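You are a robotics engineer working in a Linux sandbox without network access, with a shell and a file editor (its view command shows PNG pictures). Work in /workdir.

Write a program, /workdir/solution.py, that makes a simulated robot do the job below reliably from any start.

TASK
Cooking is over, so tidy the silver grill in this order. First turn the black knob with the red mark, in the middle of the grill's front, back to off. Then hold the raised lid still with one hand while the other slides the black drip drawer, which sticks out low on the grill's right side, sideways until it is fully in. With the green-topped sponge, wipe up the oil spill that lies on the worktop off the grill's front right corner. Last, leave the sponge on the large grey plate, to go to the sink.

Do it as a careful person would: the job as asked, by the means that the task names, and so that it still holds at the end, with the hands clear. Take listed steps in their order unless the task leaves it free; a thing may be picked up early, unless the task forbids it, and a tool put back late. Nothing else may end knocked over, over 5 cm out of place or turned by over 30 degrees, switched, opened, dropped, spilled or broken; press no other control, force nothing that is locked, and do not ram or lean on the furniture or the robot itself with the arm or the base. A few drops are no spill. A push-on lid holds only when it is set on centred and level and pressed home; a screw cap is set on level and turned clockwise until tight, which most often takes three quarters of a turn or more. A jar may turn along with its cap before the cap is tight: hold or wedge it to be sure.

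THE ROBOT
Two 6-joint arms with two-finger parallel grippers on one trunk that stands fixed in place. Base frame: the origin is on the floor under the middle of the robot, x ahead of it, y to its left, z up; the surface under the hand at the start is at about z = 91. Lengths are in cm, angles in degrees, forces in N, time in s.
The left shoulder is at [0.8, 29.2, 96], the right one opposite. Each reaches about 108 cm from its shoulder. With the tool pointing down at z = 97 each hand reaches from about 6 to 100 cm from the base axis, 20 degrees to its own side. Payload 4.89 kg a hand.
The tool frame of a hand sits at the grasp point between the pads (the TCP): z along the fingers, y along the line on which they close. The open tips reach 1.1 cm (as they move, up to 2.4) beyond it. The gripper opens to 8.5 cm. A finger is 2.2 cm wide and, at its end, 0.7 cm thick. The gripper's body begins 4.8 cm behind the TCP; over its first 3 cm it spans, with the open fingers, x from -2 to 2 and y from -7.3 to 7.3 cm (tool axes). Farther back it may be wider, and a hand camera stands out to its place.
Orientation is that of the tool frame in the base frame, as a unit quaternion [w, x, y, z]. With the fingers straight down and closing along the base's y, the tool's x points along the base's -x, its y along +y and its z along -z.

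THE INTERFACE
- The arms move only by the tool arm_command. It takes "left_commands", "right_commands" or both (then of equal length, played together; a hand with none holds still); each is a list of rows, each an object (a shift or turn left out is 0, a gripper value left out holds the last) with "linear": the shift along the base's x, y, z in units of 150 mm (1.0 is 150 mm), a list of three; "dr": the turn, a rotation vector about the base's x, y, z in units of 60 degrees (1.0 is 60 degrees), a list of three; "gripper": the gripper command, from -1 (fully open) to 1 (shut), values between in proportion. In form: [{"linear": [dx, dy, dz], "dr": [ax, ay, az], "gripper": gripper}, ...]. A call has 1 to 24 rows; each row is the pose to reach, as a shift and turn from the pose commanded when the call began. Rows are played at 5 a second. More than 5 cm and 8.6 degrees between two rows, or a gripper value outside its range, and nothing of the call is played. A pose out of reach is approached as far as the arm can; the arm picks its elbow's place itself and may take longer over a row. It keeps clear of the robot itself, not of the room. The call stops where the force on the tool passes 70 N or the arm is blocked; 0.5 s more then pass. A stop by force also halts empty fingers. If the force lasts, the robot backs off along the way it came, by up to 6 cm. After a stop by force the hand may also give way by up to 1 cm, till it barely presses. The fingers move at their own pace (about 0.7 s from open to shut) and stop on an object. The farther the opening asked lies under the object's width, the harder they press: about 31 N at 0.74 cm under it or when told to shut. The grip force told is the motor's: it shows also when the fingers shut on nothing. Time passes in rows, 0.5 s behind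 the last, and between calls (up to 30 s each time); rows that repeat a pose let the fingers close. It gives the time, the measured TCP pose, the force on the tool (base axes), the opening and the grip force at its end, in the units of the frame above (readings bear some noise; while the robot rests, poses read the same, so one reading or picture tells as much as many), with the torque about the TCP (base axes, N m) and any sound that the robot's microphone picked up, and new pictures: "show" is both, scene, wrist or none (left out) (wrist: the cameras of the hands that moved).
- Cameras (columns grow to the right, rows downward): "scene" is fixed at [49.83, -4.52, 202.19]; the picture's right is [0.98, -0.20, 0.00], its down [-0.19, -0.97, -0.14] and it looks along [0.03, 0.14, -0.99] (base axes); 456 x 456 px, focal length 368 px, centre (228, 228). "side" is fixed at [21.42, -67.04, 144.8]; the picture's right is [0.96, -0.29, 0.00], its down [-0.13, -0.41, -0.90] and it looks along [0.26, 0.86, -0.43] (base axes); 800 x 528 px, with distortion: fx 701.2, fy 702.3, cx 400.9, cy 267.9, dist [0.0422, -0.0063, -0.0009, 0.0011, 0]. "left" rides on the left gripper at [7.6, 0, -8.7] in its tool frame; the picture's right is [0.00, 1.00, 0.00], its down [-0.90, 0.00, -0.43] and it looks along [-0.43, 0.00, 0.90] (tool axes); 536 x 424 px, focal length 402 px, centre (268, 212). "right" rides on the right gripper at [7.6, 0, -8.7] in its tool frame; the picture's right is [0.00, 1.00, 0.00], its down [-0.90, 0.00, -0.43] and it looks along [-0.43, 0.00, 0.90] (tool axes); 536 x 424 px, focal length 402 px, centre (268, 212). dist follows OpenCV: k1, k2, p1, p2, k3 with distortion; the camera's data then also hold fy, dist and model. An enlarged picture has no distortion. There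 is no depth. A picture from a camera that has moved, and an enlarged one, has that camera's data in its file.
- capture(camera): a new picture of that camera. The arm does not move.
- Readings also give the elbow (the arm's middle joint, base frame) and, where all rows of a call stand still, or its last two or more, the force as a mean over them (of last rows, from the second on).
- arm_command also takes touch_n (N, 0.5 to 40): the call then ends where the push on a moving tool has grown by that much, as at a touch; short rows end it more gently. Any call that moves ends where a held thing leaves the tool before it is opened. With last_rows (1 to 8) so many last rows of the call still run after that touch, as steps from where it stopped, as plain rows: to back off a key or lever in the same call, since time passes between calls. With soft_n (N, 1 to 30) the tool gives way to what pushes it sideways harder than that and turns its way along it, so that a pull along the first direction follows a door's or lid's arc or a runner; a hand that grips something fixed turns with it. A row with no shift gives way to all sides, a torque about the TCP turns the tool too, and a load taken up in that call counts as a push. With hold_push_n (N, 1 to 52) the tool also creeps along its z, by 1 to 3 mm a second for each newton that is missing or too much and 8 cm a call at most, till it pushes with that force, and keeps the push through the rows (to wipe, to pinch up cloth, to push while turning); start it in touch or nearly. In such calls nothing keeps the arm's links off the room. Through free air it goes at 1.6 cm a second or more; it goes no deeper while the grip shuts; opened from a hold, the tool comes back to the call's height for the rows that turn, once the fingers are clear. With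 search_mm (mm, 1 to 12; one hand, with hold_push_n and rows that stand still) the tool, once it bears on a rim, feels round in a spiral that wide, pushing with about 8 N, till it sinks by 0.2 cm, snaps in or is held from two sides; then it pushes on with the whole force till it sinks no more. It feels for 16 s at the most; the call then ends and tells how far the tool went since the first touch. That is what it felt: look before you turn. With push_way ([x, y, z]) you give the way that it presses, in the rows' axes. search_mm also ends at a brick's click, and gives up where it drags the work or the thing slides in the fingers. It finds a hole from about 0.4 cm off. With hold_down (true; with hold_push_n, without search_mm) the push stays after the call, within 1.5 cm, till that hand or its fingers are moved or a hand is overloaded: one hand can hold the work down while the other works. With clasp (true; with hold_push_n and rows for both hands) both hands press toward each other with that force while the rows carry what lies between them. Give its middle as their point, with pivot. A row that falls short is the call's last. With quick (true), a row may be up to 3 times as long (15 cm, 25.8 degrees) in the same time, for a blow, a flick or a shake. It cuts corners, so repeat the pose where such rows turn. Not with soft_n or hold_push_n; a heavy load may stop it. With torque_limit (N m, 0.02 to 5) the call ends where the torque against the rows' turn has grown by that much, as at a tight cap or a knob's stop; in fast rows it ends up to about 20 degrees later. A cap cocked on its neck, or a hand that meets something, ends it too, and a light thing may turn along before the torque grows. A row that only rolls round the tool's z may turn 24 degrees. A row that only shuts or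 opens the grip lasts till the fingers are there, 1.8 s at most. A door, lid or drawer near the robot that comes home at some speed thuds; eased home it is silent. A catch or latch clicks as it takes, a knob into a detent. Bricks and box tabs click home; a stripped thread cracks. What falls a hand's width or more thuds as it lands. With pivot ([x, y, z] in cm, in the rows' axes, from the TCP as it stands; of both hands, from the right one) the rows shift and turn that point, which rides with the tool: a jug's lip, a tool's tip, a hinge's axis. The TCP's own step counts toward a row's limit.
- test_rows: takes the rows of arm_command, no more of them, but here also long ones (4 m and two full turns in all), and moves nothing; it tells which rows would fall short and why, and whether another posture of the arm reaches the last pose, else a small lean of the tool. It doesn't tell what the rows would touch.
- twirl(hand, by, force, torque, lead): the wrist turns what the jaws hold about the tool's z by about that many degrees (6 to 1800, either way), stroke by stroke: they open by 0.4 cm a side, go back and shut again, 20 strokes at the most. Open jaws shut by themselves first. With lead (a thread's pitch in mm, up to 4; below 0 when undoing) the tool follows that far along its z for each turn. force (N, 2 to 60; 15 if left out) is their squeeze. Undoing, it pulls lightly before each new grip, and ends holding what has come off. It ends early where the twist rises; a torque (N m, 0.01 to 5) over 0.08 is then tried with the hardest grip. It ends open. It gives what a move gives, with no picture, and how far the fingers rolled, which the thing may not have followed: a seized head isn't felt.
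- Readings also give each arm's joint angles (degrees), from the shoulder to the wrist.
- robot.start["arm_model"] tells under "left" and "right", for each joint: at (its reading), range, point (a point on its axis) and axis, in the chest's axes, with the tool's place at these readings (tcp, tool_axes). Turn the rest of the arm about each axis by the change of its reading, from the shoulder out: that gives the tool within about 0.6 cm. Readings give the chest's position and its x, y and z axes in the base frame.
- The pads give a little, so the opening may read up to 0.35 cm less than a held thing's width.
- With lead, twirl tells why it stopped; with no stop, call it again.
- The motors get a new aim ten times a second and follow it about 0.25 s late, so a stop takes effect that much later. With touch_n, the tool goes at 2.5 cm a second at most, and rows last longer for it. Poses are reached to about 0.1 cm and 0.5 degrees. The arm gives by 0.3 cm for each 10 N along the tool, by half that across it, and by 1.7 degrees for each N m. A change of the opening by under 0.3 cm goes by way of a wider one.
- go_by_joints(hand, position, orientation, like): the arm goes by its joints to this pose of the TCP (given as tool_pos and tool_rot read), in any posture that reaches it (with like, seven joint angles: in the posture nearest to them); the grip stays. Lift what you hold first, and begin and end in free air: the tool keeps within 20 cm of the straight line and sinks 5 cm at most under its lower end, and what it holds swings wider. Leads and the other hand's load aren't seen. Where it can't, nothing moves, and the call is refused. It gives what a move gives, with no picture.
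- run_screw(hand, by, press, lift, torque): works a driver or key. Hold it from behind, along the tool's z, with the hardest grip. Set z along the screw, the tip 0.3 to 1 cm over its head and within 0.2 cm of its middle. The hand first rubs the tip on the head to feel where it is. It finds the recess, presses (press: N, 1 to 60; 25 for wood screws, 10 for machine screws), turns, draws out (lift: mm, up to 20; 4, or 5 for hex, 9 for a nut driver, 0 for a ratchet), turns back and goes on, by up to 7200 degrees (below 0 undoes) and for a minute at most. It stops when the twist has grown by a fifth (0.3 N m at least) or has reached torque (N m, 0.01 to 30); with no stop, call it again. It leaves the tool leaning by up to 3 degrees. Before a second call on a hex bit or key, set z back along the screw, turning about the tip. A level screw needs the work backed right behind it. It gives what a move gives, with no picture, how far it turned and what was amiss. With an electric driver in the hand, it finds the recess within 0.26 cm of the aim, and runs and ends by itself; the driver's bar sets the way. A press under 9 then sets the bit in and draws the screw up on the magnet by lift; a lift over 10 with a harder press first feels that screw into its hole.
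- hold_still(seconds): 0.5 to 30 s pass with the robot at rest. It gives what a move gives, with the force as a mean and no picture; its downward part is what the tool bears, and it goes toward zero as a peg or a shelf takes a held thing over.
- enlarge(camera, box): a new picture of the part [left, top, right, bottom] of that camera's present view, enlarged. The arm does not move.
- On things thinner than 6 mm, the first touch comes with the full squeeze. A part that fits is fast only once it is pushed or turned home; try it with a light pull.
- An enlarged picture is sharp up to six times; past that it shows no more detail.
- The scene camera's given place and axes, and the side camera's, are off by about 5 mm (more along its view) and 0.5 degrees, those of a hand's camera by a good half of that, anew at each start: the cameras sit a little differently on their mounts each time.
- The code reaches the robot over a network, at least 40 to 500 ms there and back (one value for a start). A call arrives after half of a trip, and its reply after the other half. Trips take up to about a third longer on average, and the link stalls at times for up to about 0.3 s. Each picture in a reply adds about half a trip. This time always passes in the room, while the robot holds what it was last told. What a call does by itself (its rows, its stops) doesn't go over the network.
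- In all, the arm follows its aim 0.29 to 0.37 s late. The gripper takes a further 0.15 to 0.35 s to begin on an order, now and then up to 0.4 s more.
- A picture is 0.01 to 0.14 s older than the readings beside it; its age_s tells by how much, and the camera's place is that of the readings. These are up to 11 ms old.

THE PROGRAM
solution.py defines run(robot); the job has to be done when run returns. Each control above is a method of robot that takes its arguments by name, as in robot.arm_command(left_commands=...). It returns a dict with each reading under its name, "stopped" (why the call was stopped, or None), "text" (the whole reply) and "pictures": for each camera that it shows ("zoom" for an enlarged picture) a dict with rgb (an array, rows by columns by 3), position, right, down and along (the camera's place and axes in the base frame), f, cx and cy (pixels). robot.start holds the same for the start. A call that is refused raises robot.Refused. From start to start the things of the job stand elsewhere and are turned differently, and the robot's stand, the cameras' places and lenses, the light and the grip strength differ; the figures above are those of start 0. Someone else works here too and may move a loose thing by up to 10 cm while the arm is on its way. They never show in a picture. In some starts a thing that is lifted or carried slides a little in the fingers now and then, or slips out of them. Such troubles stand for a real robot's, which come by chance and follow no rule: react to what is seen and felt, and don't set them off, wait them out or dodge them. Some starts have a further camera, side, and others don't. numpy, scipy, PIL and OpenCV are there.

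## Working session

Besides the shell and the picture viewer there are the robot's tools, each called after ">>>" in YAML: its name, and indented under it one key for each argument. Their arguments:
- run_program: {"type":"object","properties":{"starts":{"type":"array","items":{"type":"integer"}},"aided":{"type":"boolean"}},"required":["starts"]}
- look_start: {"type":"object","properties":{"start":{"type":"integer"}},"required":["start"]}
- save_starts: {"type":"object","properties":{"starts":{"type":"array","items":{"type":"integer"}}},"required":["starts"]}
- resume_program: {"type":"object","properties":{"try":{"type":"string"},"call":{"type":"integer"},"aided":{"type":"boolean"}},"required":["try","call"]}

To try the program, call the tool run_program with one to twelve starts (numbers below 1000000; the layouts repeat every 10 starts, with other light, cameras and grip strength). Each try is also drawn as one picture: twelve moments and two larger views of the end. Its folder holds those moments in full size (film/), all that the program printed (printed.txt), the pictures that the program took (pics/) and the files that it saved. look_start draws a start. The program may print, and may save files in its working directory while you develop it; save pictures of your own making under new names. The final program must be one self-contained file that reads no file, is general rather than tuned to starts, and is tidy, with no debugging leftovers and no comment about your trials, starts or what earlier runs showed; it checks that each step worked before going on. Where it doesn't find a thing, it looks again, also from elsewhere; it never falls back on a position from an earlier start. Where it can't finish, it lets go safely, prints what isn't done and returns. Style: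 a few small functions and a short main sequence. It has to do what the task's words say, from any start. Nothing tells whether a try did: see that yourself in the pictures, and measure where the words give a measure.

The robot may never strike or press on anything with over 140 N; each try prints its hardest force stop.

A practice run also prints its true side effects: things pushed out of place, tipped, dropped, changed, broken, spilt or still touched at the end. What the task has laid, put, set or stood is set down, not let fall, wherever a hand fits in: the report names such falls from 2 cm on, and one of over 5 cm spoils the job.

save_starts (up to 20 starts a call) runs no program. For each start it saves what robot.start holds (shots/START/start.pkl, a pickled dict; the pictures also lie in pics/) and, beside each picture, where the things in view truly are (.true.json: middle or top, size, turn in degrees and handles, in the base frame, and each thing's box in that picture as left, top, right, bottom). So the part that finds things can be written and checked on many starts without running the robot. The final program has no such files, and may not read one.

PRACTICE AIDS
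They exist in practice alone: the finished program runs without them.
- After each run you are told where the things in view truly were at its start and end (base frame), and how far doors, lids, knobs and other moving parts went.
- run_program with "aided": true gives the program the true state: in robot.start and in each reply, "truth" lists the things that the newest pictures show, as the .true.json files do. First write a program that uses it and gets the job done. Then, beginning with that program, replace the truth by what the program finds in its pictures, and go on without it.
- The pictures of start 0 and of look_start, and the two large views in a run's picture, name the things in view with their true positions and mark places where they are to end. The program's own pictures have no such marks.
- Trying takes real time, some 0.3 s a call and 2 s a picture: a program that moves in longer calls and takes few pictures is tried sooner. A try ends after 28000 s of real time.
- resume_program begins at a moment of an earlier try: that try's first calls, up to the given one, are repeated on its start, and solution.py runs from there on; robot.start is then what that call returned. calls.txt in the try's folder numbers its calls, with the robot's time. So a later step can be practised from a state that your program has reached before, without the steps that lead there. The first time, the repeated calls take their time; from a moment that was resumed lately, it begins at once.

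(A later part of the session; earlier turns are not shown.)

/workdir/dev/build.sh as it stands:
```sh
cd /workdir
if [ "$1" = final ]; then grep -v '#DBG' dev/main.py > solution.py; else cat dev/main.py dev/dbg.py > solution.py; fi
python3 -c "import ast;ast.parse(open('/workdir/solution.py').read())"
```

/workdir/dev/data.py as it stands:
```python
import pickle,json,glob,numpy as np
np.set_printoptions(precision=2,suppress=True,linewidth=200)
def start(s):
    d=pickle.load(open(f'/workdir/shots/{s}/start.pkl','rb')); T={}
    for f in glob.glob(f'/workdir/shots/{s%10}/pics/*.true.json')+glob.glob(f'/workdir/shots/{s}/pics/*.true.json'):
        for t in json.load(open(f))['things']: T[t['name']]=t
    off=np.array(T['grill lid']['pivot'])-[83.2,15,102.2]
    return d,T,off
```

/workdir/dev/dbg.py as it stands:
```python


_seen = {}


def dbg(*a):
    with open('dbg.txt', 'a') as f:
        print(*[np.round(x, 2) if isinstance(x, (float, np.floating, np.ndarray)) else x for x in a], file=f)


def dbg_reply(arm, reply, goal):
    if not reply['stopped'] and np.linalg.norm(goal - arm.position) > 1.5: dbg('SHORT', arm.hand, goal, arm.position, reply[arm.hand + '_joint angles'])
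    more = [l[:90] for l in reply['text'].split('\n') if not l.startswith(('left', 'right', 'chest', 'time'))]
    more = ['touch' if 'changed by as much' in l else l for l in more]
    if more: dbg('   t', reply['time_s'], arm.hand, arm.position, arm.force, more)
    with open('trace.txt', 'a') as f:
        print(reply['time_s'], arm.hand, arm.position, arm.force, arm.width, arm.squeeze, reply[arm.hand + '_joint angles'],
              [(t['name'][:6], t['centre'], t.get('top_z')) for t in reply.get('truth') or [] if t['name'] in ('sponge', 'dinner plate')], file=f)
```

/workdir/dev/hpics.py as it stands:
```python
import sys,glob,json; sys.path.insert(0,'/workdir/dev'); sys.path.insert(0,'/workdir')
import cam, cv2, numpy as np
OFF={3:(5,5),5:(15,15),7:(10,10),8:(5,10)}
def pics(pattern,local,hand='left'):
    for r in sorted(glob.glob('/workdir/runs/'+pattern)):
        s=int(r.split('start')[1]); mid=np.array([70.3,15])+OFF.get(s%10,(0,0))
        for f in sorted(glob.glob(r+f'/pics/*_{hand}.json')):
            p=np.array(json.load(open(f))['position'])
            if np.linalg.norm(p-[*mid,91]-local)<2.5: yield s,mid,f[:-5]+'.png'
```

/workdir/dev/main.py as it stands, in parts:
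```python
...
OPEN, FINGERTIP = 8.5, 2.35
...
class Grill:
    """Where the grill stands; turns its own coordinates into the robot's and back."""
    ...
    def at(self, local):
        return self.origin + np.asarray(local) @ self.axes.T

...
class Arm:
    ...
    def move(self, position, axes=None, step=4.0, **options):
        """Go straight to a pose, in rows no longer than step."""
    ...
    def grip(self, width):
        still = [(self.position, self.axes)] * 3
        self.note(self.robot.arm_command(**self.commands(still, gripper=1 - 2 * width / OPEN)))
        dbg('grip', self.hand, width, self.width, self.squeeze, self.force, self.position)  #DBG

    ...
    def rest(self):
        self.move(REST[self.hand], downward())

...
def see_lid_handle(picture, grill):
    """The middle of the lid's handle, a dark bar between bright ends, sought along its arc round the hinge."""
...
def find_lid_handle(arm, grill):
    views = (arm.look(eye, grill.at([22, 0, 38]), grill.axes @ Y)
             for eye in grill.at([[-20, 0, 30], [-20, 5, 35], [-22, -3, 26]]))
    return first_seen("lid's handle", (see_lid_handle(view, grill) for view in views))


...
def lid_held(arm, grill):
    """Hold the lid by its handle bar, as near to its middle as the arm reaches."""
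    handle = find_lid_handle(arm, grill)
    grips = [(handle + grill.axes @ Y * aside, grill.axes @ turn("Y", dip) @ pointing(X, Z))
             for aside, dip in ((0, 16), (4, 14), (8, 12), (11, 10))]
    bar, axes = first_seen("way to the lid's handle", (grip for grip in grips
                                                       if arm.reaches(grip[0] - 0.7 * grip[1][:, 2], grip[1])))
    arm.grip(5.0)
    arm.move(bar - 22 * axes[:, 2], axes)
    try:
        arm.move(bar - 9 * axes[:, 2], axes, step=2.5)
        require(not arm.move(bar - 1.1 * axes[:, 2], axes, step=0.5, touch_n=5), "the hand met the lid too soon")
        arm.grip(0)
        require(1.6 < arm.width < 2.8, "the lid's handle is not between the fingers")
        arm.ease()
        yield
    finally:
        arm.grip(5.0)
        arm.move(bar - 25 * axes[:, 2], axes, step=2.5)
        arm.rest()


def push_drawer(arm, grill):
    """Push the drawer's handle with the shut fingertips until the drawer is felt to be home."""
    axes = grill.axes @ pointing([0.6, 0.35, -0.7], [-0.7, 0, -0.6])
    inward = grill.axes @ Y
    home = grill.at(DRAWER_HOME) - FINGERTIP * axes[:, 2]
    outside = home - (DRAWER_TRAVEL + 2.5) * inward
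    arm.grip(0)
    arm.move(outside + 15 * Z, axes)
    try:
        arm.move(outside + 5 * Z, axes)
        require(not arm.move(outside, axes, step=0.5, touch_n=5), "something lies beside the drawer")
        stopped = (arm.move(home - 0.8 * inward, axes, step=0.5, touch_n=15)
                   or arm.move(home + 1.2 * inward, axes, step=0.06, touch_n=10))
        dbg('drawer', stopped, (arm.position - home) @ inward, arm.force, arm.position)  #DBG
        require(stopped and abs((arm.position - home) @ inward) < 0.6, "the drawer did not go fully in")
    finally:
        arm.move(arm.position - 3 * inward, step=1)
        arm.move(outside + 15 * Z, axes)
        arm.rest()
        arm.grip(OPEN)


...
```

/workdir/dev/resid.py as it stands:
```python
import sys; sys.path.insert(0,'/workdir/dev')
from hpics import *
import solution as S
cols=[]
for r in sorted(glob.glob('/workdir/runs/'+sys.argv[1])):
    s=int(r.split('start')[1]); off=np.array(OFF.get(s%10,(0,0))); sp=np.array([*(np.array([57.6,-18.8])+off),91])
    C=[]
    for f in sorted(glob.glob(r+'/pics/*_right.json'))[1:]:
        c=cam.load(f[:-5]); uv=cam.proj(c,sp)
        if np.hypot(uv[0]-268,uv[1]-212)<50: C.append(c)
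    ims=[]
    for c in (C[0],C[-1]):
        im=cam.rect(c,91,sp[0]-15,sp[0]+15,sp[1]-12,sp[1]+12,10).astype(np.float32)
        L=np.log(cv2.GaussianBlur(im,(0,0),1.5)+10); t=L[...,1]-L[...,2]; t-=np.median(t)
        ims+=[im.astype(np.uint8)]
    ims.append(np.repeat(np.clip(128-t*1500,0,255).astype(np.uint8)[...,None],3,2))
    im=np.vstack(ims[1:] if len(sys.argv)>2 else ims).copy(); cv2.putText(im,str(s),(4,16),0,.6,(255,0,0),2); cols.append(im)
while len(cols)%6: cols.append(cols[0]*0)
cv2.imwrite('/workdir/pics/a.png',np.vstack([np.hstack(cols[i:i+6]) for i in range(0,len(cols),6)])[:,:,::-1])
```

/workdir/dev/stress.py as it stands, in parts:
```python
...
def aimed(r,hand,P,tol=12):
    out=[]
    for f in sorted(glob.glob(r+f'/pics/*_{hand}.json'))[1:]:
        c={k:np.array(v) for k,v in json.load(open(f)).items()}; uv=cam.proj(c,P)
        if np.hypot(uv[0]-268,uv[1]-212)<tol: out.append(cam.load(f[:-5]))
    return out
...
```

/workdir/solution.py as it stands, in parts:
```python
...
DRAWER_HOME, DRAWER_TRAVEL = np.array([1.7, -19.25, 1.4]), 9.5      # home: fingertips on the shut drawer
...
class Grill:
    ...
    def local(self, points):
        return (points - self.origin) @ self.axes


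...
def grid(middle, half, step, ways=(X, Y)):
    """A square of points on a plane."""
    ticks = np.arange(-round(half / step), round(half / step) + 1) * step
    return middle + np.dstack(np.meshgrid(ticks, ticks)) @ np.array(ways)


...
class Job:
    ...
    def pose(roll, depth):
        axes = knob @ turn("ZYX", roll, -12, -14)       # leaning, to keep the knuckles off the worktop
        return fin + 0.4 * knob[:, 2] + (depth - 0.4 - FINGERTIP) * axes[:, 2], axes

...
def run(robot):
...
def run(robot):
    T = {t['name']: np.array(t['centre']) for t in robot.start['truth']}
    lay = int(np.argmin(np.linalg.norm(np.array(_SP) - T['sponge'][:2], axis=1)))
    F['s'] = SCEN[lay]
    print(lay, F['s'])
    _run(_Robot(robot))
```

>>> run_program:
  starts: [0,1,5,7,8,9,3,3304]
  aided: true

```text
start 0: the program ran to its end; ended at 318 s after 153 calls; force stops 0; side effects: none; picture: runs/024_start0/film.png
truly, at the start (base frame, cm): function dial middle [57.2, 15.1, 95.7], turned to 80.5 degrees (shut 0.0, open 80.0); grill lid middle [90.1, 15.0, 120.4], turned to 90.0 degrees (shut 0.0, open 90.0); drip drawer middle [72.0, -5.2, 92.9], slid to 9.0 (shut 0.0, open 9.5); sponge middle [43.0, 6.4, 92.6]; dinner plate middle [37.0, 31.0, 92.2], turned -90.0 degrees; heat dial middle [57.2, 8.0, 95.6], turned to 216.0 degrees (shut 0.0, open 216.0)
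truly, at the end (base frame, cm): function dial middle [57.2, 15.1, 95.7], turned to 0.0 degrees (shut 0.0, open 80.0); grill lid middle [90.1, 15.0, 120.4], turned to 90.0 degrees (shut 0.0, open 90.0); drip drawer middle [72.0, 3.8, 92.9], slid to 0.0 (shut 0.0, open 9.5); sponge middle [37.0, 30.3, 93.2]; dinner plate middle [37.0, 31.0, 92.2], turned -90.0 degrees
truly, parts that move: function dial turns from 0 (shut) to 80 (open) degrees: 80.5 at the start, 0 to 80.5 on the way, 0 at the end; grill lid turns from 0 (shut) to 90 (open) degrees: 90 at the start, 90 to 90 on the way, 90 at the end; drip drawer slides from 0 (shut) to 95 (open) mm: 90 at the start, -0 to 90 on the way, 0 at the end; heat dial turns from 0 (shut) to 216 (open) degrees: 216 at the start, 216 to 216 on the way, 216 at the end; upper grill plate turns from 0 (shut) to 21 (open) degrees: 3.7 at the start, 1.1 to 3.7 on the way, 1.1 at the end; middle cabinet drawer slides from 0 (shut) to 475 (open) mm: 0 at the start, 0 to 0 on the way, 0 at the end; kettle switch turns from 0 (shut) to 14 (open) degrees: 0 at the start, 0 to 0 on the way, 0 at the end; kettle lid turns from 0 (shut) to 82 (open) degrees: -0 at the start, -0 to -0 on the way, -0 at the end
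0 {'right': (3.2, 0, 0)}
The grill is tidy.

start 1: the program ran to its end; ended at 270 s after 134 calls; force stops 0; side effects: none; picture: runs/024_start1/film.png
truly, at the start (base frame, cm): function dial middle [57.2, 15.1, 95.7], turned to 80.5 degrees (shut 0.0, open 80.0); grill lid middle [90.1, 15.0, 120.4], turned to 90.0 degrees (shut 0.0, open 90.0); drip drawer middle [72.0, -5.2, 92.9], slid to 9.0 (shut 0.0, open 9.5); sponge middle [34.2, 1.5, 92.6]; dinner plate middle [37.0, 31.0, 92.2], turned -90.0 degrees
truly, at the end (base frame, cm): function dial middle [57.2, 15.1, 95.7], turned to 0.0 degrees (shut 0.0, open 80.0); grill lid middle [90.1, 15.0, 120.4], turned to 90.0 degrees (shut 0.0, open 90.0); drip drawer middle [72.0, 3.8, 92.9], slid to 0.0 (shut 0.0, open 9.5); sponge middle [37.8, 31.8, 93.2]; dinner plate middle [37.0, 31.0, 92.2], turned -90.0 degrees
truly, parts that move: function dial turns from 0 (shut) to 80 (open) degrees: 80.5 at the start, 0 to 80.5 on the way, 0 at the end; grill lid turns from 0 (shut) to 90 (open) degrees: 90 at the start, 90 to 90 on the way, 90 at the end; drip drawer slides from 0 (shut) to 95 (open) mm: 90 at the start, -0 to 90 on the way, 0 at the end; heat dial turns from 0 (shut) to 216 (open) degrees: 216 at the start, 216 to 216 on the way, 216 at the end; upper grill plate turns from 0 (shut) to 21 (open) degrees: 3.7 at the start, 1.2 to 3.7 on the way, 1.2 at the end; kettle lid turns from 0 (shut) to 82 (open) degrees: -0 at the start, -0 to -0 on the way, -0 at the end; left wall cupboard door turns from 0 (shut) to 108 (open) degrees: 0 at the start, 0 to 0 on the way, 0 at the end; top right drawer unit drawer slides from 0 (shut) to 475 (open) mm: 0 at the start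, 0 to 0 on the way, 0 at the end
1 {'right': (1.6, 0, 0)}
The grill is tidy.

start 5: the program ran to its end; ended at 277 s after 135 calls; force stops 0; side effects: none; picture: runs/024_start5/film.png
truly, at the start (base frame, cm): function dial middle [72.2, 30.1, 95.7], turned to 80.5 degrees (shut 0.0, open 80.0); grill lid middle [105.1, 30.0, 120.4], turned to 90.0 degrees (shut 0.0, open 90.0); drip drawer middle [87.0, 9.8, 92.9], slid to 9.0 (shut 0.0, open 9.5); sponge middle [53.5, 18.9, 92.6]; dinner plate middle [47.3, 48.1, 92.2], turned -171.0 degrees
truly, at the end (base frame, cm): function dial middle [72.2, 30.1, 95.7], turned to 0.0 degrees (shut 0.0, open 80.0); grill lid middle [105.1, 30.0, 120.4], turned to 90.0 degrees (shut 0.0, open 90.0); drip drawer middle [87.0, 18.8, 92.9], slid to 0.0 (shut 0.0, open 9.5); sponge middle [47.0, 48.1, 93.2]; dinner plate middle [47.3, 48.1, 92.2], turned -171.0 degrees
truly, parts that move: function dial turns from 0 (shut) to 80 (open) degrees: 80.5 at the start, 0 to 80.5 on the way, 0 at the end; grill lid turns from 0 (shut) to 90 (open) degrees: 90 at the start, 89.8 to 90 on the way, 90 at the end; drip drawer slides from 0 (shut) to 95 (open) mm: 90 at the start, -0 to 90 on the way, 0 at the end; heat dial turns from 0 (shut) to 216 (open) degrees: 216 at the start, 216 to 216 on the way, 216 at the end; upper grill plate turns from 0 (shut) to 21 (open) degrees: 3.7 at the start, 1.1 to 3.7 on the way, 1.1 at the end; top right drawer unit drawer slides from 0 (shut) to 475 (open) mm: 0 at the start, 0 to 0 on the way, 0 at the end; middle cabinet drawer slides from 0 (shut) to 475 (open) mm: 0 at the start, 0 to 0 on the way, 0 at the end; second right drawer unit drawer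 slides from 0 (shut) to 475 (open) mm: 0 at the start, 0 to 0 on the way, 0 at the end
5 {'right': (2.2, 0, 0)}
The grill is tidy.

start 7: the program ran to its end; ended at 305 s after 144 calls; force stops 0; side effects: none; picture: runs/024_start7/film.png
truly, at the start (base frame, cm): function dial middle [67.2, 25.1, 95.7], turned to 80.5 degrees (shut 0.0, open 80.0); grill lid middle [100.1, 25.0, 120.4], turned to 90.0 degrees (shut 0.0, open 90.0); drip drawer middle [82.0, 4.8, 92.9], slid to 9.0 (shut 0.0, open 9.5); sponge middle [47.1, 12.6, 92.6]; dinner plate middle [47.0, 41.0, 92.2], turned -90.0 degrees
truly, at the end (base frame, cm): function dial middle [67.2, 25.1, 95.7], turned to 0.1 degrees (shut 0.0, open 80.0); grill lid middle [100.1, 25.0, 120.4], turned to 90.0 degrees (shut 0.0, open 90.0); drip drawer middle [82.0, 13.8, 92.9], slid to 0.0 (shut 0.0, open 9.5); sponge middle [47.3, 41.3, 93.2]; dinner plate middle [47.0, 41.0, 92.2], turned -90.0 degrees
truly, parts that move: function dial turns from 0 (shut) to 80 (open) degrees: 80.5 at the start, 0.1 to 80.5 on the way, 0.1 at the end; grill lid turns from 0 (shut) to 90 (open) degrees: 90 at the start, 90 to 90 on the way, 90 at the end; drip drawer slides from 0 (shut) to 95 (open) mm: 90 at the start, -0 to 90 on the way, 0 at the end; heat dial turns from 0 (shut) to 216 (open) degrees: 216 at the start, 216 to 216 on the way, 216 at the end; upper grill plate turns from 0 (shut) to 21 (open) degrees: 3.7 at the start, 1.1 to 3.7 on the way, 1.1 at the end; kettle switch turns from 0 (shut) to 14 (open) degrees: 0 at the start, 0 to 0 on the way, 0 at the end; wall cupboard light button slides from 0 (shut) to 2 (open) mm: -0 at the start, -0 to -0 on the way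, -0 at the end; kettle lid turns from 0 (shut) to 82 (open) degrees: -0 at the start, -0 to -0 on the way, -0 at the end
7 {'right': (1.8, 0, 0), 'blank': 2}
The grill is tidy.

start 8: the program ran to its end; ended at 332 s after 155 calls; force stops 0; side effects: none; picture: runs/024_start8/film.png
truly, at the start (base frame, cm): function dial middle [62.2, 25.2, 95.7], turned to 80.5 degrees (shut 0.0, open 80.0); grill lid middle [95.1, 25.0, 120.4], turned to 90.0 degrees (shut 0.0, open 90.0); drip drawer middle [77.0, 4.8, 92.9], slid to 9.0 (shut 0.0, open 9.5); sponge middle [51.6, 18.0, 92.6]; dinner plate middle [37.2, 53.5, 92.2], turned -90.0 degrees
truly, at the end (base frame, cm): function dial middle [62.2, 25.2, 95.7], turned to 0.1 degrees (shut 0.0, open 80.0); grill lid middle [95.1, 25.0, 120.4], turned to 90.0 degrees (shut 0.0, open 90.0); drip drawer middle [77.0, 13.8, 92.9], slid to 0.0 (shut 0.0, open 9.5); sponge middle [37.3, 52.8, 93.2]; dinner plate middle [37.2, 53.5, 92.2], turned -90.0 degrees
truly, parts that move: function dial turns from 0 (shut) to 80 (open) degrees: 80.5 at the start, 0.1 to 80.5 on the way, 0.1 at the end; grill lid turns from 0 (shut) to 90 (open) degrees: 90 at the start, 90 to 90 on the way, 90 at the end; drip drawer slides from 0 (shut) to 95 (open) mm: 90 at the start, -0 to 90 on the way, 0 at the end; heat dial turns from 0 (shut) to 216 (open) degrees: 216 at the start, 216 to 216 on the way, 216 at the end; upper grill plate turns from 0 (shut) to 21 (open) degrees: 3.7 at the start, 0.9 to 3.7 on the way, 0.9 at the end; top right drawer unit drawer slides from 0 (shut) to 475 (open) mm: 0 at the start, 0 to 0 on the way, 0 at the end; kettle lid turns from 0 (shut) to 82 (open)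 degrees: -0 at the start, -0 to -0 on the way, -0 at the end; left wall cupboard door turns from 0 (shut) to 108 (open) degrees: 0 at the start, 0 to 0 on the way, 0 at the end
8 {'left': (1, -0.2, 0.14), 'right': (1, -0.2, 0.14), 'blank': 1}
The grill is tidy.

start 9: the program ran to its end; ended at 347 s after 158 calls; force stops 0; side effects: none; picture: runs/024_start9/film.png
truly, at the start (base frame, cm): function dial middle [57.2, 15.2, 95.7], turned to 80.5 degrees (shut 0.0, open 80.0); grill lid middle [90.1, 15.0, 120.4], turned to 90.0 degrees (shut 0.0, open 90.0); drip drawer middle [72.0, -5.2, 92.9], slid to 9.0 (shut 0.0, open 9.5); sponge middle [45.2, 8.3, 92.6]; dinner plate middle [37.0, 31.0, 92.2], turned -90.0 degrees
truly, at the end (base frame, cm): function dial middle [57.2, 15.2, 95.7], turned to 0.0 degrees (shut 0.0, open 80.0); grill lid middle [90.1, 15.0, 120.4], turned to 90.0 degrees (shut 0.0, open 90.0); drip drawer middle [72.0, 3.8, 92.9], slid to 0.0 (shut 0.0, open 9.5); sponge middle [36.4, 31.7, 93.2]; dinner plate middle [37.0, 31.0, 92.2], turned -90.0 degrees
truly, parts that move: function dial turns from 0 (shut) to 80 (open) degrees: 80.5 at the start, 0 to 80.5 on the way, 0 at the end; grill lid turns from 0 (shut) to 90 (open) degrees: 90 at the start, 90 to 90 on the way, 90 at the end; drip drawer slides from 0 (shut) to 95 (open) mm: 90 at the start, -0 to 90 on the way, 0 at the end; heat dial turns from 0 (shut) to 216 (open) degrees: 216 at the start, 216 to 216 on the way, 216 at the end; upper grill plate turns from 0 (shut) to 21 (open) degrees: 3.7 at the start, 1 to 3.7 on the way, 1 at the end; middle cabinet drawer slides from 0 (shut) to 475 (open) mm: 0 at the start, 0 to 0 on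 the way, 0 at the end; kettle switch turns from 0 (shut) to 14 (open) degrees: 0 at the start, 0 to 0 on the way, 0 at the end; wall cupboard light button slides from 0 (shut) to 2 (open) mm: -0 at the start, -0 to -0 on the way, -0 at the end
9 {'left': (0.4, 0, 0), 'right': (0.4, 0, 0), 'blank': 2}
The grill is tidy.

start 3: the program ran to its end; ended at 258 s after 130 calls; force stops 0; side effects: none; picture: runs/024_start3/film.png
truly, at the start (base frame, cm): function dial middle [62.2, 20.1, 95.7], turned to 80.5 degrees (shut 0.0, open 80.0); grill lid middle [95.1, 20.0, 120.4], turned to 90.0 degrees (shut 0.0, open 90.0); drip drawer middle [77.0, -0.2, 92.9], slid to 9.0 (shut 0.0, open 9.5); sponge middle [45.0, 5.7, 92.6]; dinner plate middle [38.9, 49.6, 92.2], turned -91.0 degrees
truly, at the end (base frame, cm): function dial middle [62.2, 20.1, 95.7], turned to 0.0 degrees (shut 0.0, open 80.0); grill lid middle [95.1, 20.0, 120.4], turned to 90.0 degrees (shut 0.0, open 90.0); drip drawer middle [77.0, 8.8, 92.9], slid to 0.0 (shut 0.0, open 9.5); sponge middle [38.5, 48.7, 93.2]; dinner plate middle [38.9, 49.6, 92.2], turned -91.0 degrees
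truly, parts that move: function dial turns from 0 (shut) to 80 (open) degrees: 80.5 at the start, 0 to 80.5 on the way, 0 at the end; grill lid turns from 0 (shut) to 90 (open) degrees: 90 at the start, 90 to 90 on the way, 90 at the end; drip drawer slides from 0 (shut) to 95 (open) mm: 90 at the start, -0 to 90 on the way, 0 at the end; heat dial turns from 0 (shut) to 216 (open) degrees: 216 at the start, 216 to 216 on the way, 216 at the end; upper grill plate turns from 0 (shut) to 21 (open) degrees: 3.7 at the start, 1.2 to 3.7 on the way, 1.2 at the end; top right drawer unit drawer slides from 0 (shut) to 475 (open) mm: 0 at the start, 0 to 0 on the way, 0 at the end; middle cabinet drawer slides from 0 (shut) to 475 (open) mm: 0 at the start, 0 to 0 on the way, 0 at the end; second right drawer unit drawer slides from 0 (shut) to 475 (open) mm: 0 at the start, 0 to 0 on the way, 0 at the end
3 {'left': (2, 0.15, -0.1), 'right': (1.25, 0, 0)}
The grill is tidy.

start 3304: the program ran to its end; ended at 303 s after 129 calls; force stops 0; side effects: none; picture: runs/024_start3304/film.png
truly, at the start (base frame, cm): function dial middle [57.2, 15.1, 95.7], turned to 80.5 degrees (shut 0.0, open 80.0); grill lid middle [90.1, 15.0, 120.4], turned to 90.0 degrees (shut 0.0, open 90.0); drip drawer middle [72.0, -5.2, 92.9], slid to 9.0 (shut 0.0, open 9.5); sponge middle [39.4, 2.4, 92.6]; dinner plate middle [33.5, 29.7, 92.2], turned -92.0 degrees
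truly, at the end (base frame, cm): function dial middle [57.2, 15.1, 95.7], turned to 0.0 degrees (shut 0.0, open 80.0); grill lid middle [90.1, 15.0, 120.4], turned to 90.0 degrees (shut 0.0, open 90.0); drip drawer middle [72.0, 3.8, 92.9], slid to 0.0 (shut 0.0, open 9.5); sponge middle [33.9, 30.0, 93.2]; dinner plate middle [33.5, 29.7, 92.2], turned -92.0 degrees
truly, parts that move: function dial turns from 0 (shut) to 80 (open) degrees: 80.5 at the start, 0 to 80.5 on the way, 0 at the end; grill lid turns from 0 (shut) to 90 (open) degrees: 90 at the start, 90 to 90 on the way, 90 at the end; drip drawer slides from 0 (shut) to 95 (open) mm: 90 at the start, -0 to 90 on the way, 0 at the end; heat dial turns from 0 (shut) to 216 (open) degrees: 216 at the start, 216 to 216 on the way, 216 at the end; upper grill plate turns from 0 (shut) to 21 (open) degrees: 3.7 at the start, 1 to 3.7 on the way, 1 at the end; kettle lid turns from 0 (shut) to 82 (open) degrees: -0 at the start, -0 to -0 on the way, -0 at the end; left wall cupboard door turns from 0 (shut) to 108 (open) degrees: 0 at the start, 0 to 0 on the way, 0 at the end
4 {}
The grill is tidy.
```

```bash
cd /workdir; for r in runs/024_*; do echo $r; grep -E '^(plate|oil|handle|knob [0-9]|lamp|SHORT|TROUBLE)' $r/dbg.txt | awk '{ if ($1=="plate") printf "P%s ", $2; else if ($1=="knob") printf "K%s/%s/%s ", $2,$3,$NF; else if ($1=="handle") printf "H%s/%s/%s ",$2,$3,$4; else printf "%s; ", $0 }'; echo; done; python3 dev/resid.py '024_*' x
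```

```text
runs/024_start0
oil [(37.1, [57.4, -19.8])]; P0.37 P0.45 K1.2/150/75.42 lamp 187; K0.56/96/1.33 lamp 4; H0.49/0.03/20.2 oil [(37.0, [57.4, -19.7])]; P0.36 P0.62 oil []; P0.37 P0.64 P0.34 P0.62 
runs/024_start1
K1.06/152/75.67 lamp 185; K0.54/97/1.24 lamp 2; H0.46/-0.03/19.4 oil [(36.9, [58.0, -18.1])]; P0.36 P0.62 oil []; P0.41 P0.69 P0.36 P0.63 
runs/024_start3
K0.76/133/73.89 lamp 0; K0.58/110/2.17 lamp 0; H0.54/0.02/19.1 oil [(36.0, [62.6, -14.4])]; P0.76 oil []; P0.7 P0.66 
runs/024_start3304
K0.44/125/73.17 lamp 0; K0.46/109/0.79 lamp 1; H0.38/0.01/19.0 oil [(37.6, [58.0, -19.0])]; P0.7 oil []; P0.65 P0.7 
runs/024_start5
K1.23/153/74.2 lamp 215; K0.47/102/3.04 lamp 1; H0.42/0.02/19.7 oil [(37.7, [74.3, -3.5])]; P0.56 oil []; P0.53 P0.54 
runs/024_start7
K1.2/151/73.25 lamp 220; K0.39/86/5.33 lamp 0; H0.32/0.12/23.2 oil [(34.1, [67.6, -8.6])]; P0.48 oil []; P0.48 P0.42 P0.81 
runs/024_start8
oil [(35.7, [62.8, -9.3])]; P0.78 K1.11/146/74.75 lamp 175; K0.56/104/1.33 lamp 6; H0.57/0.0/20.9 oil [(36.5, [62.9, -9.3])]; P0.8 oil []; P0.77 P0.8 
runs/024_start9
oil [(33.2, [57.4, -19.0])]; P0.75 K0.97/156/75.83 lamp 182; K0.44/107/3.09 lamp 1; H0.31/0.12/21.8 oil [(34.2, [57.5, -18.9])]; P0.75 oil []; P0.72 P0.75 
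```

View /workdir/pics/a.png

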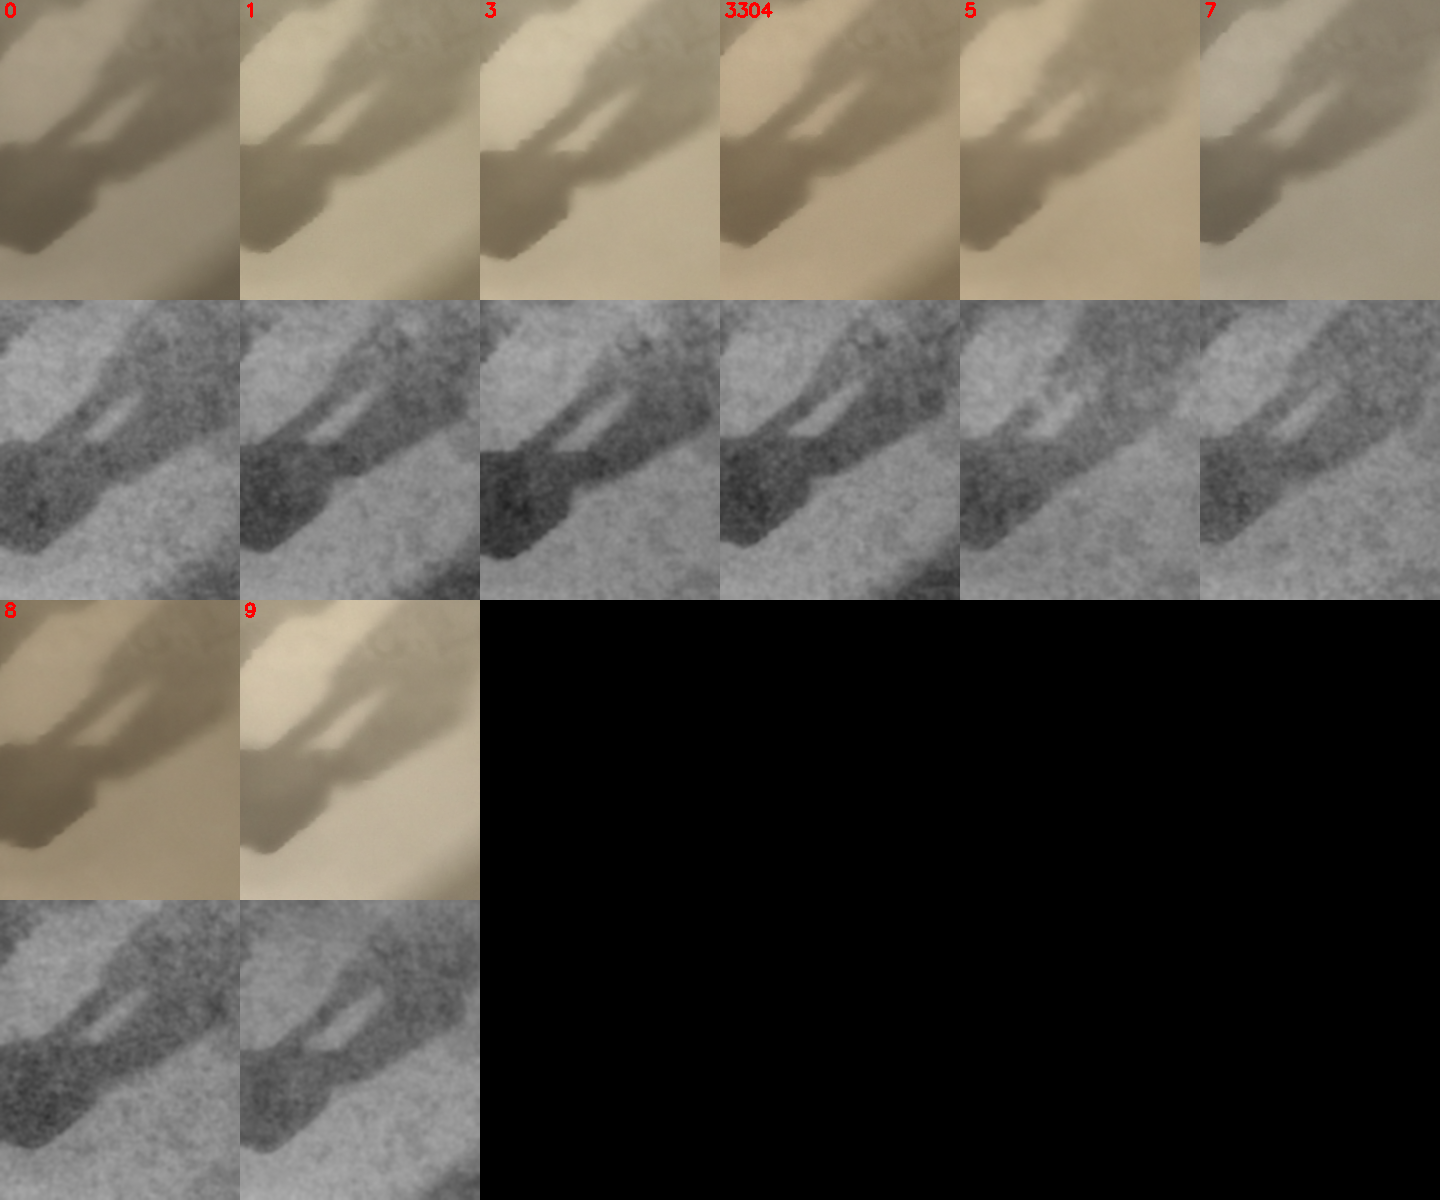

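```bash
cd /workdir; sh dev/build.sh; cat > /tmp/t.py <<'E'
import sys; sys.path[:0]=['/workdir/dev','/workdir']
from stress import *
S.dbg=print
for s in (7,8,9):
    r=f'/workdir/runs/024_start{s}'; off=np.array([*OFF.get(s%10,(0,0)),0]); g=S.Grill(np.array([70.3,15,0])+off,0)
    for c in aimed(r,'left',g.at([22,0,38])): print(s,end=' '); S.see_lid_handle(c,g)
E
python3 /tmp/t.py; grep -h '^handle' runs/0{14,18,24}_*/dbg.txt | awk '{print $4}' | sort -n | tr '\n' ' '; echo; grep -A4 '^handle' runs/024_start7/dbg.txt
```

```text
7 handle 0.42547822 0.11005998 21.599999999999905 [104.58  25.   130.93]
7 handle 0.5936582 0.05651641 21.79999999999991 [104.68  25.   130.89]
7 handle 0.32146132 0.12208736 23.799999999999898 [105.67  25.   130.47]
8 handle 0.51921153 -0.010449529 20.899999999999906 [ 99.22  25.   131.07]
8 handle 0.6141941 -0.0013972521 21.199999999999907 [ 99.37  25.   131.01]
9 handle 0.49217218 0.008981526 20.09999999999991 [ 93.82  15.   131.22]
9 handle 0.65826887 -0.0401237 19.799999999999912 [ 93.67  15.   131.27]
9 handle 0.38004088 0.15927196 21.999999999999904 [ 94.78  15.   130.85]
[ [ [ [ [ [ [ [ [ [ [ [103.39 [108.39 17.8 18.8 19.0 19.0 19.1 19.2 19.3 19.4 19.7 20.0 20.0 20.2 20.4 20.4 20.6 20.7 20.9 21.7 21.8 23.2 
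handle 0.32 0.12 23.2 [105.47  25.   130.6 ]
grip left 5.0 5.04 0.1 [ 0.2  0.  -1.3] [ 68.42  22.63 122.88]
grip left 0 2.13 25.5 [ 4.2 -0.2  2.1] [104.48  25.1  131.  ]
grip right 0 0.0 20.9 [ 0.1  0.7 -0.9] [ 40.06 -33.97 138.04]
   t 164.0 right [80.69  4.83 94.02] [-0.9 -2.2 -1.3] ['heard: thud', 'touch']
```

```bash
cd /workdir; sed -i 's/\[-20, 5, 35\], \[-22, -3, 26\]/[-20, 5, 35], [-20, -5, 35]/' dev/main.py; sh dev/build.sh; cat dev/kin.py; ls dev; python3 - <<'E'
import sys; sys.path.insert(0,'/workdir/dev')
from data import start
d,T,off=start(0)
for n in ('grill lid','upper grill plate'): print(T.get(n))
E
```

```text
import numpy as np, pickle
from scipy.spatial.transform import Rotation as Rot
from scipy.optimize import least_squares
M=pickle.load(open('/workdir/shots/0/start.pkl','rb'))['arm_model']
def unit(v): v=np.asarray(v,float); return v/np.linalg.norm(v)
def frame(z,y):
    z=unit(z); y=unit(np.asarray(y,float)-z*np.dot(y,z)); return np.column_stack([np.cross(y,z),y,z])
def fk(h,q):
    m=M[h]; R=np.eye(3); t=np.zeros(3); pts=[]; ax=[]
    for i in range(7):
        p=np.array(m['point'][i]); a=np.array(m['axis'][i])
        pts.append(R@p+t+[0,0,96]); ax.append(R@a)
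        if i==2: continue
        Q=Rot.from_rotvec(a*np.radians(q[i]-m['at'][i])).as_matrix()
        t=t+R@(p-Q@p); R=R@Q
    return R@np.array(m['tcp'])+t+[0,0,96], R@np.array(m['tool_axes']).T, np.array(pts), np.array(ax)
def ik(h,p,R,q0):
    def f(x):
        q=np.insert(x,2,0); P,Q,_,_=fk(h,q)
        return np.r_[P-p,30*Rot.from_matrix(Q@R.T).as_rotvec()]
    r=least_squares(f,np.delete(np.array(q0,float),2))
    return np.insert(r.x,2,0),np.linalg.norm(r.fun)
if __name__=='__main__':
    np.set_printoptions(precision=1,suppress=True,linewidth=200)
    print(fk('left',[27.1,20.3,0,139.1,225,114.7,-169])[0])
    a=np.array([np.cos(np.radians(10)),0,-np.sin(np.radians(10))]); up=np.array([np.sin(np.radians(10)),0,np.cos(np.radians(10))])
    for off in [(0,0),(5,10),(10,10),(15,15)]:
        K=np.array([57.1+off[0],15.1+off[1],95.8])
        for h in ['right','left']:
          for beta in [10,20]:
            for ang in [80,0]:
                R0=frame(a,[0,-1,0])
                R=R0@Rot.from_euler('ZYX',[ang,-beta,-10],degrees=True).as_matrix()
                q,e=ik(h,K-R[:,2]*2.4,R,[45,30,0,90,20,-120,0])
                print(off,h,beta,ang,'z',(R[:,2]*100).round(),q,round(e,2),fk(h,q)[2][4:6].ravel())
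base.py
build.sh
cam.py
camfaults.py
data.py
dbg.py
expo.py
faults.py
gain.py
hpics.py
kin.py
main.py
main_018.py
main_v1.py
main_v2.py
mont.py
resid.py
see.py
stress.py
tints.py
{'name': 'grill lid', 'centre': [90.1, 15.0, 120.4], 'handles': [[93.8, 15.0, 131.2]], 'moves': 'turns', 'axis': [0.0, 1.0, 0.0], 'pivot': [83.2, 15.0, 102.2], 'now': 90.0, 'shut_open': [0.0, 90.0], 'box': [140, 417, 391, 424]}
None
```

```bash
cd /workdir; cat > dev/dry.py <<'E'
import sys; sys.path[:0]=['/workdir/dev','/workdir']
import numpy as np, kin, inspect, io, contextlib
from scipy.spatial.transform import Rotation as Rot
from multiprocessing import Pool
import solution as S
np.set_printoptions(precision=1,suppress=True,linewidth=200)
S.dbg=lambda *a:None; S.dbg_reply=lambda *a:None
J=[0,1,3,4,5,6]
def ik(h,p,R,q):
    q=np.array(q,float); rng=np.array(kin.M[h]['range'],float)
    for it in range(40):
        P,Q,pts,ax=kin.fk(h,q); e=np.r_[p-P,30*Rot.from_matrix(R@Q.T).as_rotvec()]
        if np.linalg.norm(e)<.02: break
        A=np.hstack([np.cross(ax,P-pts),30*ax])[J].T
        d=np.degrees(A.T@np.linalg.solve(A@A.T+(1+np.linalg.norm(e)*4)*np.eye(6),e))
        q[J]+=d; q=np.clip(q,rng[:,0],rng[:,1])
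    return q,np.linalg.norm(e)
class Mock:
    class Refused(Exception): pass
    def __init__(s,g):
        s.g=g; s.q={'left':np.array([22,-8.9,0,68.5,59.6,90,22]),'right':np.array([26.8,-3.3,0,63.6,60.4,90,26.8])}; s.w={'left':8.5,'right':8.5}
        s.pose={h:kin.fk(h,s.q[h])[:2] for h in s.q}; s.start=s.reply(); s.log={}; s.tests=0
    def reply(s,stopped=None):
        r={'stopped':stopped}
        for h,(P,Q) in s.pose.items():
            r.update({h+'_tool_pos':P,h+'_tool_rot':np.roll(Rot.from_matrix(Q).as_quat(),1),h+'_ft_force':[0,0,0],h+'_grip_width':s.w[h],h+'_finger_force':6})
        return r
    def worst(s,k,v,w):
        if v>s.log.get(k,(-1e9,))[0]: s.log[k]=(round(float(v),1),w)
    def arm_command(s,**k):
        h='left' if 'left_commands' in k else 'right'; P,Q=s.pose[h]
        f=sys._getframe(1); names=[]
        while f: names.append(f.f_code.co_name); f=f.f_back
        w=h[0]+':'+next(n for n in names if n not in('follow','move','aim','look','move_to_height','grip','<genexpr>','first_seen'))
        for row in k[h+'_commands']:
            p=P+15*np.array(row['linear']); R=Rot.from_rotvec(np.array(row['dr'])*60,degrees=True).as_matrix()@Q
            q,e=ik(h,p,R,s.q[h]); s.worst('jump',abs(q-s.q[h]).max(),w); s.q[h]=q; s.pose[h]=(p,R)
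            pts=kin.fk(h,q)[2]; s.worst('short',e,w); s.worst('-j1',-q[0],w); s.worst('-low',-(pts[3:,2].min()-91),w)
            l=s.g.local(np.vstack([np.linspace(pts[3],pts[4],6),pts[5:]])); s.worst('-grill',-np.linalg.norm(np.maximum(abs(l-[0,0,5])-[13,16.5,5],0),axis=1).min(),w)
            if 'gripper' in row: s.w[h]=max((1-row['gripper'])/2*8.5,{'l:twist_fin':1,'l:lid_held':2.15}.get(w,0))
            if 'push_drawer' in w and k.get('touch_n')==10 and s.g.local(p+S.FINGERTIP*R[:,2])[1]>S.DRAWER_HOME[1]: return s.reply('as was asked')
        return s.reply('as was asked' if k.get('touch_n') in(3,4) else None)
    def go_by_joints(s,hand,position,orientation,like):
        s.pose[hand]=(np.array(position),Rot.from_quat(np.roll(orientation,-1)).as_matrix()); s.q[hand]=ik(hand,*s.pose[hand],like)[0]; return s.reply()
    def test_rows(s,left_commands):
        P,Q=s.pose['left']; row=left_commands[0]; q=s.q['left']; s.tests+=1
        for t in np.linspace(0,1,8): q,e=ik('left',P+15*t*np.array(row['linear']),Rot.from_rotvec(np.array(row['dr'])*60*t,degrees=True).as_matrix()@Q,q)
        return {'text':'every row is in reach' if e<.15 else ''}
    def capture(s,camera): return {'pictures':{camera:{'rgb':np.zeros((8,8,3))}}}
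def dry(a):
    dx,dy,yaw=a; g=S.Grill([70.3+dx,15+dy],yaw); m=Mock(g); st={'sp':g.at([-31,-12,3.2])}; plate=g.at([-35,22,2.4]); kn=iter([75,0])
    S.see_grill=lambda *a:g; S.see_knob_angle=lambda *a:next(kn); S.lamp_is_lit=lambda *a:False; S.see_lid_handle=lambda *a:g.at([23.5,0,40.2])
    def see_plate(*a):
        if np.linalg.norm((m.pose['left'][0]-plate)[:2])<1: st['sp']=plate
        return plate
    S.see_sponge=lambda *a:st['sp'][None]; S.see_sponge_pose=lambda *a:(st['sp'],60,np.eye(3)); S.see_plate=see_plate
    S.see_oil=lambda p,n,half,t:[S.grid(g.at([-12.6,-33.8,0]),3.4,.2).reshape(-1,3)] if half>20 else []
    o=io.StringIO()
    with contextlib.redirect_stdout(o): S.run(m)
    lim={'jump':25,'short':.5,'-j1':25,'-low':-8,'-grill':-9}
    return '%s t%d %s %s'%(a,m.tests,' '.join('%s=%s%s'%(k,v[0],'('+v[1]+')' if v[0]>lim[k] else '') for k,v in m.log.items() if v[0]>lim[k] or k=='-low' or a==(0,0,0)),'' if 'tidy' in o.getvalue() else o.getvalue()[:45])
if __name__=='__main__':
    for l in Pool(2).map(dry,eval(sys.argv[1])): print(l)
E
time OMP_NUM_THREADS=1 python3 dev/dry.py '[(x,y,0) for x in (0,5,10,15,20) for y in (-10,0,10,15,25)]+[(-5,0,0),(-5,10,0),(15,5,0),(5,5,12),(5,5,-12),(0,0,12),(0,0,-12)]'
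```

```text
multiprocessing.pool.RemoteTraceback: 
"""
Traceback (most recent call last):
  File "/workdir/dev/dry.py", line 59, in dry
    with contextlib.redirect_stdout(o): S.run(m)
                                        ~~~~~^^^
  File "/workdir/solution.py", line 646, in run
    if attempt(robot, step):
       ~~~~~~~^^^^^^^^^^^^^
  File "/workdir/solution.py", line 631, in attempt
    return step()
  File "/workdir/solution.py", line 463, in wipe_spill
    middle, oil = self.spill.mean(axis=0), self.spill
                  ^^^^^^^^^^^^^^^
AttributeError: 'NoneType' object has no attribute 'mean'
"""

The above exception was the direct cause of the following exception:

Traceback (most recent call last):
  File "/workdir/dev/dry.py", line 63, in <module>
    for l in Pool(2).map(dry,eval(sys.argv[1])): print(l)
             ~~~~~~~~~~~^^^^^^^^^^^^^^^^^^^^^^^
AttributeError: 'NoneType' object has no attribute 'mean'

real	0m7.236s
user	0m10.571s
sys	0m0.064s
```

```bash
cd /workdir; python3 - <<'E'
p='/workdir/dev/main.py'; s=open(p).read()
a='''        arm.move(bar - 25 * axes[:, 2], axes, step=2.5)
        arm.rest()
'''
assert s.count(a)==1
open(p,'w').write(s.replace(a,a+'        arm.grip(OPEN)\n'))
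E
sh dev/build.sh; time OMP_NUM_THREADS=1 python3 dev/dry.py '[(x,y,0) for x in (0,5,10,15,20) for y in (-10,0,10,15,25)]+[(-5,0,0),(-5,10,0),(15,5,0),(5,5,12),(5,5,-12),(0,0,12),(0,0,-12)]' 2>&1 | tail -40
```

```text
(0, -10, 0) t1 short=5.5(l:wipe) -low=-10.2 
(0, 0, 0) t1 jump=13.5 short=0.0 -j1=17.1 -low=-10.2 -grill=-9.2 
(0, 10, 0) t1 -j1=36.5(l:carry_sponge) -low=-10.2 
(0, 15, 0) t1 -j1=44.5(l:carry_sponge) -low=-10.2 
(0, 25, 0) t1 -j1=56.5(l:put_down) -low=-10.2 
(5, -10, 0) t1 short=7.9(l:wipe) -low=-10.2 
(5, 0, 0) t1 short=1.6(l:wipe) -low=-10.2 
(5, 10, 0) t1 -j1=31.0(l:put_down) -low=-10.2 
(5, 15, 0) t1 -j1=38.3(l:carry_sponge) -low=-10.2 
(5, 25, 0) t1 -j1=50.0(l:carry_sponge) -low=-10.2 
(10, -10, 0) t3 short=10.3(l:wipe) -low=-10.1 
(10, 0, 0) t1 short=5.3(l:wipe) -low=-10.2 
(10, 10, 0) t1 -j1=27.0(l:put_down) -low=-10.2 
(10, 15, 0) t1 -j1=33.6(l:carry_sponge) -low=-10.2 
(10, 25, 0) t1 -j1=44.7(l:carry_sponge) -low=-10.2 
(15, -10, 0) t20 short=5.9(l:find_grill) -low=-10.2 Trouble: the way to the lid's handle was not 
(15, 0, 0) t20 jump=27.3(l:find_lid_handle) short=2.0(l:find_grill) -low=-10.2 Trouble: the way to the lid's handle was not 
(15, 10, 0) t3 short=3.3(l:wipe) -low=-10.2 
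(15, 15, 0) t3 -j1=29.9(l:carry_sponge) -low=-10.2 
(15, 25, 0) t1 -j1=40.3(l:put_down) -low=-10.2 
(20, -10, 0) t20 short=8.0(l:find_grill) -low=-10.2 Trouble: the way to the lid's handle was not 
(20, 0, 0) t20 jump=27.1(l:find_lid_handle) short=4.9(l:find_grill) -low=-10.2 Trouble: the way to the lid's handle was not 
(20, 10, 0) t20 jump=26.0(l:find_lid_handle) short=1.8(l:find_grill) -low=-10.2 Trouble: the way to the lid's handle was not 
(20, 15, 0) t20 -low=-10.2 Trouble: the way to the lid's handle was not 
(20, 25, 0) t20 -low=-10.2 Trouble: the way to the lid's handle was not 
(-5, 0, 0) t1 -low=-10.2 
(-5, 10, 0) t1 -j1=44.3(l:put_down) -low=-10.2 
(15, 5, 0) t20 -low=-10.2 Trouble: the way to the lid's handle was not 
(5, 5, 12) t1 short=5.0(l:wipe) -low=-10.2 
(5, 5, -12) t1 -j1=29.2(l:carry_sponge) -low=-10.2 
(0, 0, 12) t1 short=4.5(l:wipe) -low=-10.2 
(0, 0, -12) t1 -j1=25.7(l:carry_sponge) -low=-10.2 
real	0m14.950s
user	0m27.051s
sys	0m0.043s
```

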